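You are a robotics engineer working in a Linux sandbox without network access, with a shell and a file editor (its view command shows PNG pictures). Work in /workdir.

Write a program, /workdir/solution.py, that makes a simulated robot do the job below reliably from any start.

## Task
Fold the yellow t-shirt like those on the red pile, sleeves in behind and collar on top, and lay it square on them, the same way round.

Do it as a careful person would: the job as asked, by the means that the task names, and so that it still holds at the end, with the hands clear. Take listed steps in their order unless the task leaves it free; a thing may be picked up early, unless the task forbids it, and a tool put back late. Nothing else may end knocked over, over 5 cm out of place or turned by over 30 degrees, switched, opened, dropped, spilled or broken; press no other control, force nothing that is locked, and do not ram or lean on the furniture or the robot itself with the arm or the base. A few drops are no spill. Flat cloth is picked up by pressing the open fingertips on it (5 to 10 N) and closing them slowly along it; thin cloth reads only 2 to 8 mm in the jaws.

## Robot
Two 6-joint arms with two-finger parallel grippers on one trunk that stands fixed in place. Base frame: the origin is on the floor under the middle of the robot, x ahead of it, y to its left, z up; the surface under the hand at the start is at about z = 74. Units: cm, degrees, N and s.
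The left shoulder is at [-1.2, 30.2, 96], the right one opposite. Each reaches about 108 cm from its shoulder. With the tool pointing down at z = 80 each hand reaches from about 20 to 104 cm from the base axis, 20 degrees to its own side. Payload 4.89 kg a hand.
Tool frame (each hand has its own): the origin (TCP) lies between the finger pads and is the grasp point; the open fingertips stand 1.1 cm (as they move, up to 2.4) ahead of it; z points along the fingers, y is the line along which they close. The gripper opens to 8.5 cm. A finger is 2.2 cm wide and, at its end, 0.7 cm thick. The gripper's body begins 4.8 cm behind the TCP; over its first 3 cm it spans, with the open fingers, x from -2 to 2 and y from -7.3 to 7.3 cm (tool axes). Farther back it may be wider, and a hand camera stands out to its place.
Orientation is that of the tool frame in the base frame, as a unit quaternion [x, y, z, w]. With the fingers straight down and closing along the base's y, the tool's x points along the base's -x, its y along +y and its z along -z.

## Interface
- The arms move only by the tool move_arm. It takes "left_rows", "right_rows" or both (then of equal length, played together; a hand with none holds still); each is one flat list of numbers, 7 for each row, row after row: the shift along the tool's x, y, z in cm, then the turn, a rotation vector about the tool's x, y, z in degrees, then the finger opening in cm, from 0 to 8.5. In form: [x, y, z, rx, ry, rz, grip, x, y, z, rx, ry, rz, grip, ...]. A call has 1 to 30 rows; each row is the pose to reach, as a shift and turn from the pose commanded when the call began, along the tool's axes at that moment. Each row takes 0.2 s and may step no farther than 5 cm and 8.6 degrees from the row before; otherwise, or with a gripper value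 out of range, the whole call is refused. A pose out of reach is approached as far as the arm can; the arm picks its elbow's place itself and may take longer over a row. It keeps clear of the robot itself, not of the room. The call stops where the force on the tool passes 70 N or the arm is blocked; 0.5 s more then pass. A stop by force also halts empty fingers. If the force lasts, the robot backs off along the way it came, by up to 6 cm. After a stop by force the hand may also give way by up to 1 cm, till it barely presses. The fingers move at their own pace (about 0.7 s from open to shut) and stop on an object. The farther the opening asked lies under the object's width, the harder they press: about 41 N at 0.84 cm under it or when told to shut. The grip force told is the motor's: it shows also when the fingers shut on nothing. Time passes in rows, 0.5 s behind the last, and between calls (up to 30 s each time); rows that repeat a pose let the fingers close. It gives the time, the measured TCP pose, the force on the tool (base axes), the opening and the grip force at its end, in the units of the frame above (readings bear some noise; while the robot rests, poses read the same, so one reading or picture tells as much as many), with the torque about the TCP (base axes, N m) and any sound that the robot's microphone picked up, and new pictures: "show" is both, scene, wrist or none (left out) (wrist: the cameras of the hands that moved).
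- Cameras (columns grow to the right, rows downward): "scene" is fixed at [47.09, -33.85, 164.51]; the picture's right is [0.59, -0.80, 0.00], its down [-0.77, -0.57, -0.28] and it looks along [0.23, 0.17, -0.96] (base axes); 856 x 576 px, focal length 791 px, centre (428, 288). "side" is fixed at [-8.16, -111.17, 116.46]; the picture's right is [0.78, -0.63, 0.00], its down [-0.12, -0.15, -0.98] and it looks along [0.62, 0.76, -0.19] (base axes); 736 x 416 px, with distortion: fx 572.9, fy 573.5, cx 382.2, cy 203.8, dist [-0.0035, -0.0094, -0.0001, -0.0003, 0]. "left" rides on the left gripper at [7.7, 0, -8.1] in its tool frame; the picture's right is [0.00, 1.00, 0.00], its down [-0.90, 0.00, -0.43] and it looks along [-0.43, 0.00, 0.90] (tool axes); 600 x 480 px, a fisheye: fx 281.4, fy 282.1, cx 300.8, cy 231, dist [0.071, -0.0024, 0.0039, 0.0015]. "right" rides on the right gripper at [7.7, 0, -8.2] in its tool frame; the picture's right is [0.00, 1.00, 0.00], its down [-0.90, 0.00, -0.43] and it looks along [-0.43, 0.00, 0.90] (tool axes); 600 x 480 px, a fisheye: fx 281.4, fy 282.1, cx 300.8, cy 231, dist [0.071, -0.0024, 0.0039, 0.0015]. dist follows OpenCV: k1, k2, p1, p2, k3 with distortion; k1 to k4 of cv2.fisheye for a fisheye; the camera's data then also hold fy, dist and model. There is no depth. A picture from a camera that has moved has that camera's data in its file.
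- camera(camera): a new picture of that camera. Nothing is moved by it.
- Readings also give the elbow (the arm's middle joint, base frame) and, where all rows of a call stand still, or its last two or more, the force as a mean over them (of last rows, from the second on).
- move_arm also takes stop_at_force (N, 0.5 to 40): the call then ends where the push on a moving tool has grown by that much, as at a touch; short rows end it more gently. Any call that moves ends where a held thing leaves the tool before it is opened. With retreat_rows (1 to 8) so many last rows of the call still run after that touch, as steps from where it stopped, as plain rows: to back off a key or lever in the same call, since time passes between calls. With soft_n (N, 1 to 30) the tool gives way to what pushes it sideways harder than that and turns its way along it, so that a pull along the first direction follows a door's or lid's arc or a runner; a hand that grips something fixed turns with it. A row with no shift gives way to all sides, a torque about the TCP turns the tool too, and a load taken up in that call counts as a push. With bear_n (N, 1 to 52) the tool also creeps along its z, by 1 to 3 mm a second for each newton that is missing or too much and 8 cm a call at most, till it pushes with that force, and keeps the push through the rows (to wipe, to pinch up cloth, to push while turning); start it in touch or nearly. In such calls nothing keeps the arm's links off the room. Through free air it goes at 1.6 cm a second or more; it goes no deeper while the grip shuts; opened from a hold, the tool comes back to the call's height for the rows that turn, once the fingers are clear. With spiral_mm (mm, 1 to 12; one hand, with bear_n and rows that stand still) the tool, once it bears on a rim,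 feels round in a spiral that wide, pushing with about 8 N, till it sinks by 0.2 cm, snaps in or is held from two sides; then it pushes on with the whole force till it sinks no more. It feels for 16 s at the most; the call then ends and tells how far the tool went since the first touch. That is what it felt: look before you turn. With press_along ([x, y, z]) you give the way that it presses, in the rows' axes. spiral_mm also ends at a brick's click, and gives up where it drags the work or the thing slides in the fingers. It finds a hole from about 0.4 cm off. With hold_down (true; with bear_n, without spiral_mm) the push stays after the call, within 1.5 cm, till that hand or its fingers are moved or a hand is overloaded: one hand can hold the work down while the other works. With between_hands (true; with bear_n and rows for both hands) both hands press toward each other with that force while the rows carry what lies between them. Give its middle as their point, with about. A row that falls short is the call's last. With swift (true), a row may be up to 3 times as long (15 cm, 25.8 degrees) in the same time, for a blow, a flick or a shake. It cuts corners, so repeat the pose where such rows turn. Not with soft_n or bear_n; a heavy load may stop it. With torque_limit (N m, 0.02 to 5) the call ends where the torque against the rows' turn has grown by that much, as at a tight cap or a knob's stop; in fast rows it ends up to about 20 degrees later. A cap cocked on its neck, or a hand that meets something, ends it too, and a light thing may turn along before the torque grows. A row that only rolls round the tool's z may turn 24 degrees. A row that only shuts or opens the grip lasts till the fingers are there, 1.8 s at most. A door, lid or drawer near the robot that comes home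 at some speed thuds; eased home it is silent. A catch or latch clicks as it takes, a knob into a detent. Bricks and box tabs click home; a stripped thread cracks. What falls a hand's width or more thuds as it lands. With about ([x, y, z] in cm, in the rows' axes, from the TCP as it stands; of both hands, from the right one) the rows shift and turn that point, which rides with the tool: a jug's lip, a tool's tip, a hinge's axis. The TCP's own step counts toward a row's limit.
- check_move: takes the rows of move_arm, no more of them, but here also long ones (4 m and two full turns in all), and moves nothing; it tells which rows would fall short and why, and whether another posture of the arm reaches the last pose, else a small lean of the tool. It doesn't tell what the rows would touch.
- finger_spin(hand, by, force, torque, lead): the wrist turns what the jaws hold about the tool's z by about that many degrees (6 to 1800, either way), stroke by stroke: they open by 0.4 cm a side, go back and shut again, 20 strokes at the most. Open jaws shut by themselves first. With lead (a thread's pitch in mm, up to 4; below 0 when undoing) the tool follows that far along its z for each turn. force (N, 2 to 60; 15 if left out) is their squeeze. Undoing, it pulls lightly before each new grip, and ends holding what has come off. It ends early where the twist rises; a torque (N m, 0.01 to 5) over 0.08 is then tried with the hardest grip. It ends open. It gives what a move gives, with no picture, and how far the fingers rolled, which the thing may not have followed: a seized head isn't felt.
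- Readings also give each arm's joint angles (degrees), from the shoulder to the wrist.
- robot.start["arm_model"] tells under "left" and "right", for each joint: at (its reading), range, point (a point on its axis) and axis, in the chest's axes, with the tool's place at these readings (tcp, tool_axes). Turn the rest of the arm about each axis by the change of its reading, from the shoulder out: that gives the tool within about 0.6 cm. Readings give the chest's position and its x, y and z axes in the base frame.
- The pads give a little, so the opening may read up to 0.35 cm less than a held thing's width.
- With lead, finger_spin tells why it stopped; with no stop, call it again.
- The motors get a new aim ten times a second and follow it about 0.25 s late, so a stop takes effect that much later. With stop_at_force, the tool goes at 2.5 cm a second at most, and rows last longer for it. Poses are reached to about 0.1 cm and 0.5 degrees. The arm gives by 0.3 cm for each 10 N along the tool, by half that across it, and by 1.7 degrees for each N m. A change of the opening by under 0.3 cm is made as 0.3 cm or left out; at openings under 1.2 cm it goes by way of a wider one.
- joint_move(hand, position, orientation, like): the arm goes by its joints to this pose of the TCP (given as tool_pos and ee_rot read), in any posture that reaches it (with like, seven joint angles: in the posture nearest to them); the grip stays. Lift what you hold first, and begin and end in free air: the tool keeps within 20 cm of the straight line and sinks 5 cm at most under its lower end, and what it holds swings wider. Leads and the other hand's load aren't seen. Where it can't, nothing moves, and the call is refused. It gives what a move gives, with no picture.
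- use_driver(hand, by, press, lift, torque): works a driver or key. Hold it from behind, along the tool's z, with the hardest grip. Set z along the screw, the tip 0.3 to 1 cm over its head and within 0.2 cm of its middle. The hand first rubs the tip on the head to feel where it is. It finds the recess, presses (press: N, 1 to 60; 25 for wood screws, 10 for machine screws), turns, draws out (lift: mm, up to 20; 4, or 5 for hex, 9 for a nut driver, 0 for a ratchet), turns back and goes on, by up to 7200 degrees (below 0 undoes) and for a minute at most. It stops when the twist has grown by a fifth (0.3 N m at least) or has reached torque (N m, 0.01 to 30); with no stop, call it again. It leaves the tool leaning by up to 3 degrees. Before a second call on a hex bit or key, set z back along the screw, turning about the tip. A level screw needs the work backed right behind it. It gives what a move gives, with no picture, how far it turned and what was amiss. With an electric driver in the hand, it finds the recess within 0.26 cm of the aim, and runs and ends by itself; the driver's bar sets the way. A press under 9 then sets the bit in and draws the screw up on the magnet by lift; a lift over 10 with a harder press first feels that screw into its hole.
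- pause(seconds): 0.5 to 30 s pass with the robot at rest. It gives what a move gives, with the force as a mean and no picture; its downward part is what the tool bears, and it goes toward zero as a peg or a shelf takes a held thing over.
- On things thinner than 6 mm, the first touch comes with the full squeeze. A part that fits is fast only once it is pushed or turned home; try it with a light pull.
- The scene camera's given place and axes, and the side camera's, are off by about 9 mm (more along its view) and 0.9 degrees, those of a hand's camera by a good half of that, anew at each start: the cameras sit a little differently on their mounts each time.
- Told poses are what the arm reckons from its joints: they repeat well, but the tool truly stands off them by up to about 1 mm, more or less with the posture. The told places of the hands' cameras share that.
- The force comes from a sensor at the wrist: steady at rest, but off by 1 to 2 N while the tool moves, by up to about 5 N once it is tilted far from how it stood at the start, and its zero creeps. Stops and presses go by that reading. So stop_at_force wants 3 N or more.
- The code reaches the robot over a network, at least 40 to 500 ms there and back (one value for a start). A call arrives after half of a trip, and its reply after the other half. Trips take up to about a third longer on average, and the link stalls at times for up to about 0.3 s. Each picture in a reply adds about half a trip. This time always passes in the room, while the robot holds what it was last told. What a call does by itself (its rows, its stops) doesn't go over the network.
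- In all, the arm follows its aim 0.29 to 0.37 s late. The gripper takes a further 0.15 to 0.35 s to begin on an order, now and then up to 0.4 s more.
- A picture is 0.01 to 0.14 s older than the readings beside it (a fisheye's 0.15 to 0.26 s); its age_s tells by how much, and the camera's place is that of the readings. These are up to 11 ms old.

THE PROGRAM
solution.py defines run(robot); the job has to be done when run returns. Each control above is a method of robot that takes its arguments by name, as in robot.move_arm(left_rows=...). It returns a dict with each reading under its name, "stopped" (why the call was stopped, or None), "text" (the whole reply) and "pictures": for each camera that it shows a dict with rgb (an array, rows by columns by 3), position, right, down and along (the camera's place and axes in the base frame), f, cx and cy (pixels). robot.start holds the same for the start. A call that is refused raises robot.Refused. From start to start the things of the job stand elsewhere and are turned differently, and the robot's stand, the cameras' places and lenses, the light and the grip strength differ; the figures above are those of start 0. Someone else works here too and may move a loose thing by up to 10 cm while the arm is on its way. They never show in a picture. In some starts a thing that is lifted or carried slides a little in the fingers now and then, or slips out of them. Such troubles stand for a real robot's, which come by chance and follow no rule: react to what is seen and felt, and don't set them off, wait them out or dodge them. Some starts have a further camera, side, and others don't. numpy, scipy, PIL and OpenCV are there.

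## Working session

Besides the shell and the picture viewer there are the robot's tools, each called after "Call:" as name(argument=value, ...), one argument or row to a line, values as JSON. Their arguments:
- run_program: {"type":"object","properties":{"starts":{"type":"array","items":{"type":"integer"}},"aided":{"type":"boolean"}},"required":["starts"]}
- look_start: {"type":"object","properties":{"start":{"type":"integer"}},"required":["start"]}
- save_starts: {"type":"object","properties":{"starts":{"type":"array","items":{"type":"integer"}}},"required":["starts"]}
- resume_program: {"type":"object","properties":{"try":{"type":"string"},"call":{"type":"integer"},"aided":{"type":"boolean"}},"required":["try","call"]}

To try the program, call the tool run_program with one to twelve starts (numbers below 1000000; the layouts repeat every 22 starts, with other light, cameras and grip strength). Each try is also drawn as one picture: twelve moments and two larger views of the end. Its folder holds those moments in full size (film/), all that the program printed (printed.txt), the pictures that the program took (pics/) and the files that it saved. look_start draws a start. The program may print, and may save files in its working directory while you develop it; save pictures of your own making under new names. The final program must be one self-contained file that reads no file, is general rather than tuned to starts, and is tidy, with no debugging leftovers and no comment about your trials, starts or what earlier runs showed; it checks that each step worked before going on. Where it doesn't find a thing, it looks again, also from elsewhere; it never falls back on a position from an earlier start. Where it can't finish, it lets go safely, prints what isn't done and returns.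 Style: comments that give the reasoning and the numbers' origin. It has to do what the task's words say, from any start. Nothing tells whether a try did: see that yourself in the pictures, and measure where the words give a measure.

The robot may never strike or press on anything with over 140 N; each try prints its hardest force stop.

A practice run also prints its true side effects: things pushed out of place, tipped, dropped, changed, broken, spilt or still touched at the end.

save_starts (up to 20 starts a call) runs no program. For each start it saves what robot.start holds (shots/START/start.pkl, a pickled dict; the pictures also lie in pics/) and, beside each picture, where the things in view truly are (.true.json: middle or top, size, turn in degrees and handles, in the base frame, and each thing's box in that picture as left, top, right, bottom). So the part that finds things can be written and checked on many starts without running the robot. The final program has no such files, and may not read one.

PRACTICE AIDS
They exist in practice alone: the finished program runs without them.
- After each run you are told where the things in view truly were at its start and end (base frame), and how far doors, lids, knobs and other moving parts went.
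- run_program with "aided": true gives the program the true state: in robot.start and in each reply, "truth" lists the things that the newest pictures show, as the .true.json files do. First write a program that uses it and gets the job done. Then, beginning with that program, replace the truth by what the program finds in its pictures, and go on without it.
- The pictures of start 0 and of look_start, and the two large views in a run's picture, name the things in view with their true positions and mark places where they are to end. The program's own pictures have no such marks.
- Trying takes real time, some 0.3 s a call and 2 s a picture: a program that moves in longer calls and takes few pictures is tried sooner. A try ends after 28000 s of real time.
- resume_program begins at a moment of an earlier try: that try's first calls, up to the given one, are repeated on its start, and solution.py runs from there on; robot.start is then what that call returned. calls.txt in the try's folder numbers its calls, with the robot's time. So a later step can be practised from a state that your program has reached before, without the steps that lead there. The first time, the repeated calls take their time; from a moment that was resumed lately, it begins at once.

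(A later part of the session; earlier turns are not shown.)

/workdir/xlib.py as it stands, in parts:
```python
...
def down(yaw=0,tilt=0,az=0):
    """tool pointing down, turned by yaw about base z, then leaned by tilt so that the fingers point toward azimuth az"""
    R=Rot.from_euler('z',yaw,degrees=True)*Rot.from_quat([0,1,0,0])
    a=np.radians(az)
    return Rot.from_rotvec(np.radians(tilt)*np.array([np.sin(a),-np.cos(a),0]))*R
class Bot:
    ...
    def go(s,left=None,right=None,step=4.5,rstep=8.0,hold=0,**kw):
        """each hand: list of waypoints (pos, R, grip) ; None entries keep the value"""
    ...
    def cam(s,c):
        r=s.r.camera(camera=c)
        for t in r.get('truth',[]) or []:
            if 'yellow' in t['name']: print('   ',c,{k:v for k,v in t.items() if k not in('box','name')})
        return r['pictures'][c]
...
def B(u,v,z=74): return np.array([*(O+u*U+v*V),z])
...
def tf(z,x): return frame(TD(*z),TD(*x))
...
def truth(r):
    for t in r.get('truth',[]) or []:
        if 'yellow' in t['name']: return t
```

```bash
cd /workdir; cat > solution.py <<'E'
import sys,os; sys.path.insert(0,'/workdir')
from xlib import *
def tl(t):
    s,c=np.sin(np.radians(t)),np.cos(np.radians(t)); return tf((0,s,-c),(0,-c,-s))
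def run(robot):
    b=Bot(robot)
    print('case',os.getcwd(),time.time())
    t=truth(robot.start)
    S=np.array(t['own_corners'][3]); c=np.array(t['centre'])
    d=(S-c)[:2]; d/=np.linalg.norm(d); yaw=np.degrees(np.arctan2(d[1],d[0]))
    p=np.array([*(S[:2]-0.8*d),76.1])
    R=down(yaw)
    if np.hypot(p[0]-6,p[1]+42)>88: R=down(yaw,25,10); p+=[-1,0,0]
    b.go(right=[(p+[0,0,12],R,4)],left=[(B(42,-25,104),tl(75))],show='wrist')
    b.go(right=[(p+[0,0,3],R,4),(p,R,4),(None,None,0)],hold=1)
    H=B(46,11,136)
    b.go(right=[(p+[0,0,25],None,0),(H,down(yaw),0)],hold=3,show='wrist')
    t=truth(robot.camera(camera='left'))
    e=np.array(t['own_corners'][0])-H; a=np.degrees(np.arctan2(e[1],e[0])); turn=(135-a+180)%360-180
    q7=b.s['right_joint angles'][6]
    if q7-turn>170: turn+=360
    if q7-turn<-170: turn-=360
    print('turn',turn)
    n=int(abs(turn)//60)+1
    b.go(right=[(H,down(yaw+turn*(i+1)/n),0) for i in range(n)],hold=4,rstep=20)
    t=truth(robot.camera(camera='left'))
    G=np.array(t['own_corners'][0]); R=tl(75); z=R.apply([0,0,1])
    b.go(left=[(G-8*z,R,6)],show='wrist')
    G=np.array(truth(b.s)['own_corners'][0])
    b.go(left=[(G+0.0*z,R,6),(None,None,0)],show='wrist')
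    yw=yaw+turn; yw=-45+180*np.round((yw+45)/180)
    if b.s['right_joint angles'][6]-(yw-yaw-turn)<-160: yw-=180
    if b.s['right_joint angles'][6]-(yw-yaw-turn)>150: yw+=180
    RR=lambda t: down(yw,t,30)
    def both(u,z,t=30,gap=35.5): return (B(u,5,z),tl(60 if z>100 else 45),0),(B(u-9.5,5+gap,z),RR(t),0)
    L,Rr=both(54,126)
    b.go(left=L,right=Rr,hold=3,show='both',step=3)
    b.cam('side')
    W=[both(54,122),both(48,112),both(40,100),both(32,90),both(24,83,38),both(20,80,42)]
    b.go(left=[w[0] for w in W],right=[w[1] for w in W],step=3,show='both')
    b.go(left=[(None,None,4),(B(24,-8,95),tl(45),4),(B(40,-30,105),tl(45),4)],right=[(None,None,4),(B(25,30,95),None,4),(B(50,20,125),down(yw,20,45),8.5)],show='both')
    b.cam('side')
    print(time.time())
E
```

```text
(no output)
```

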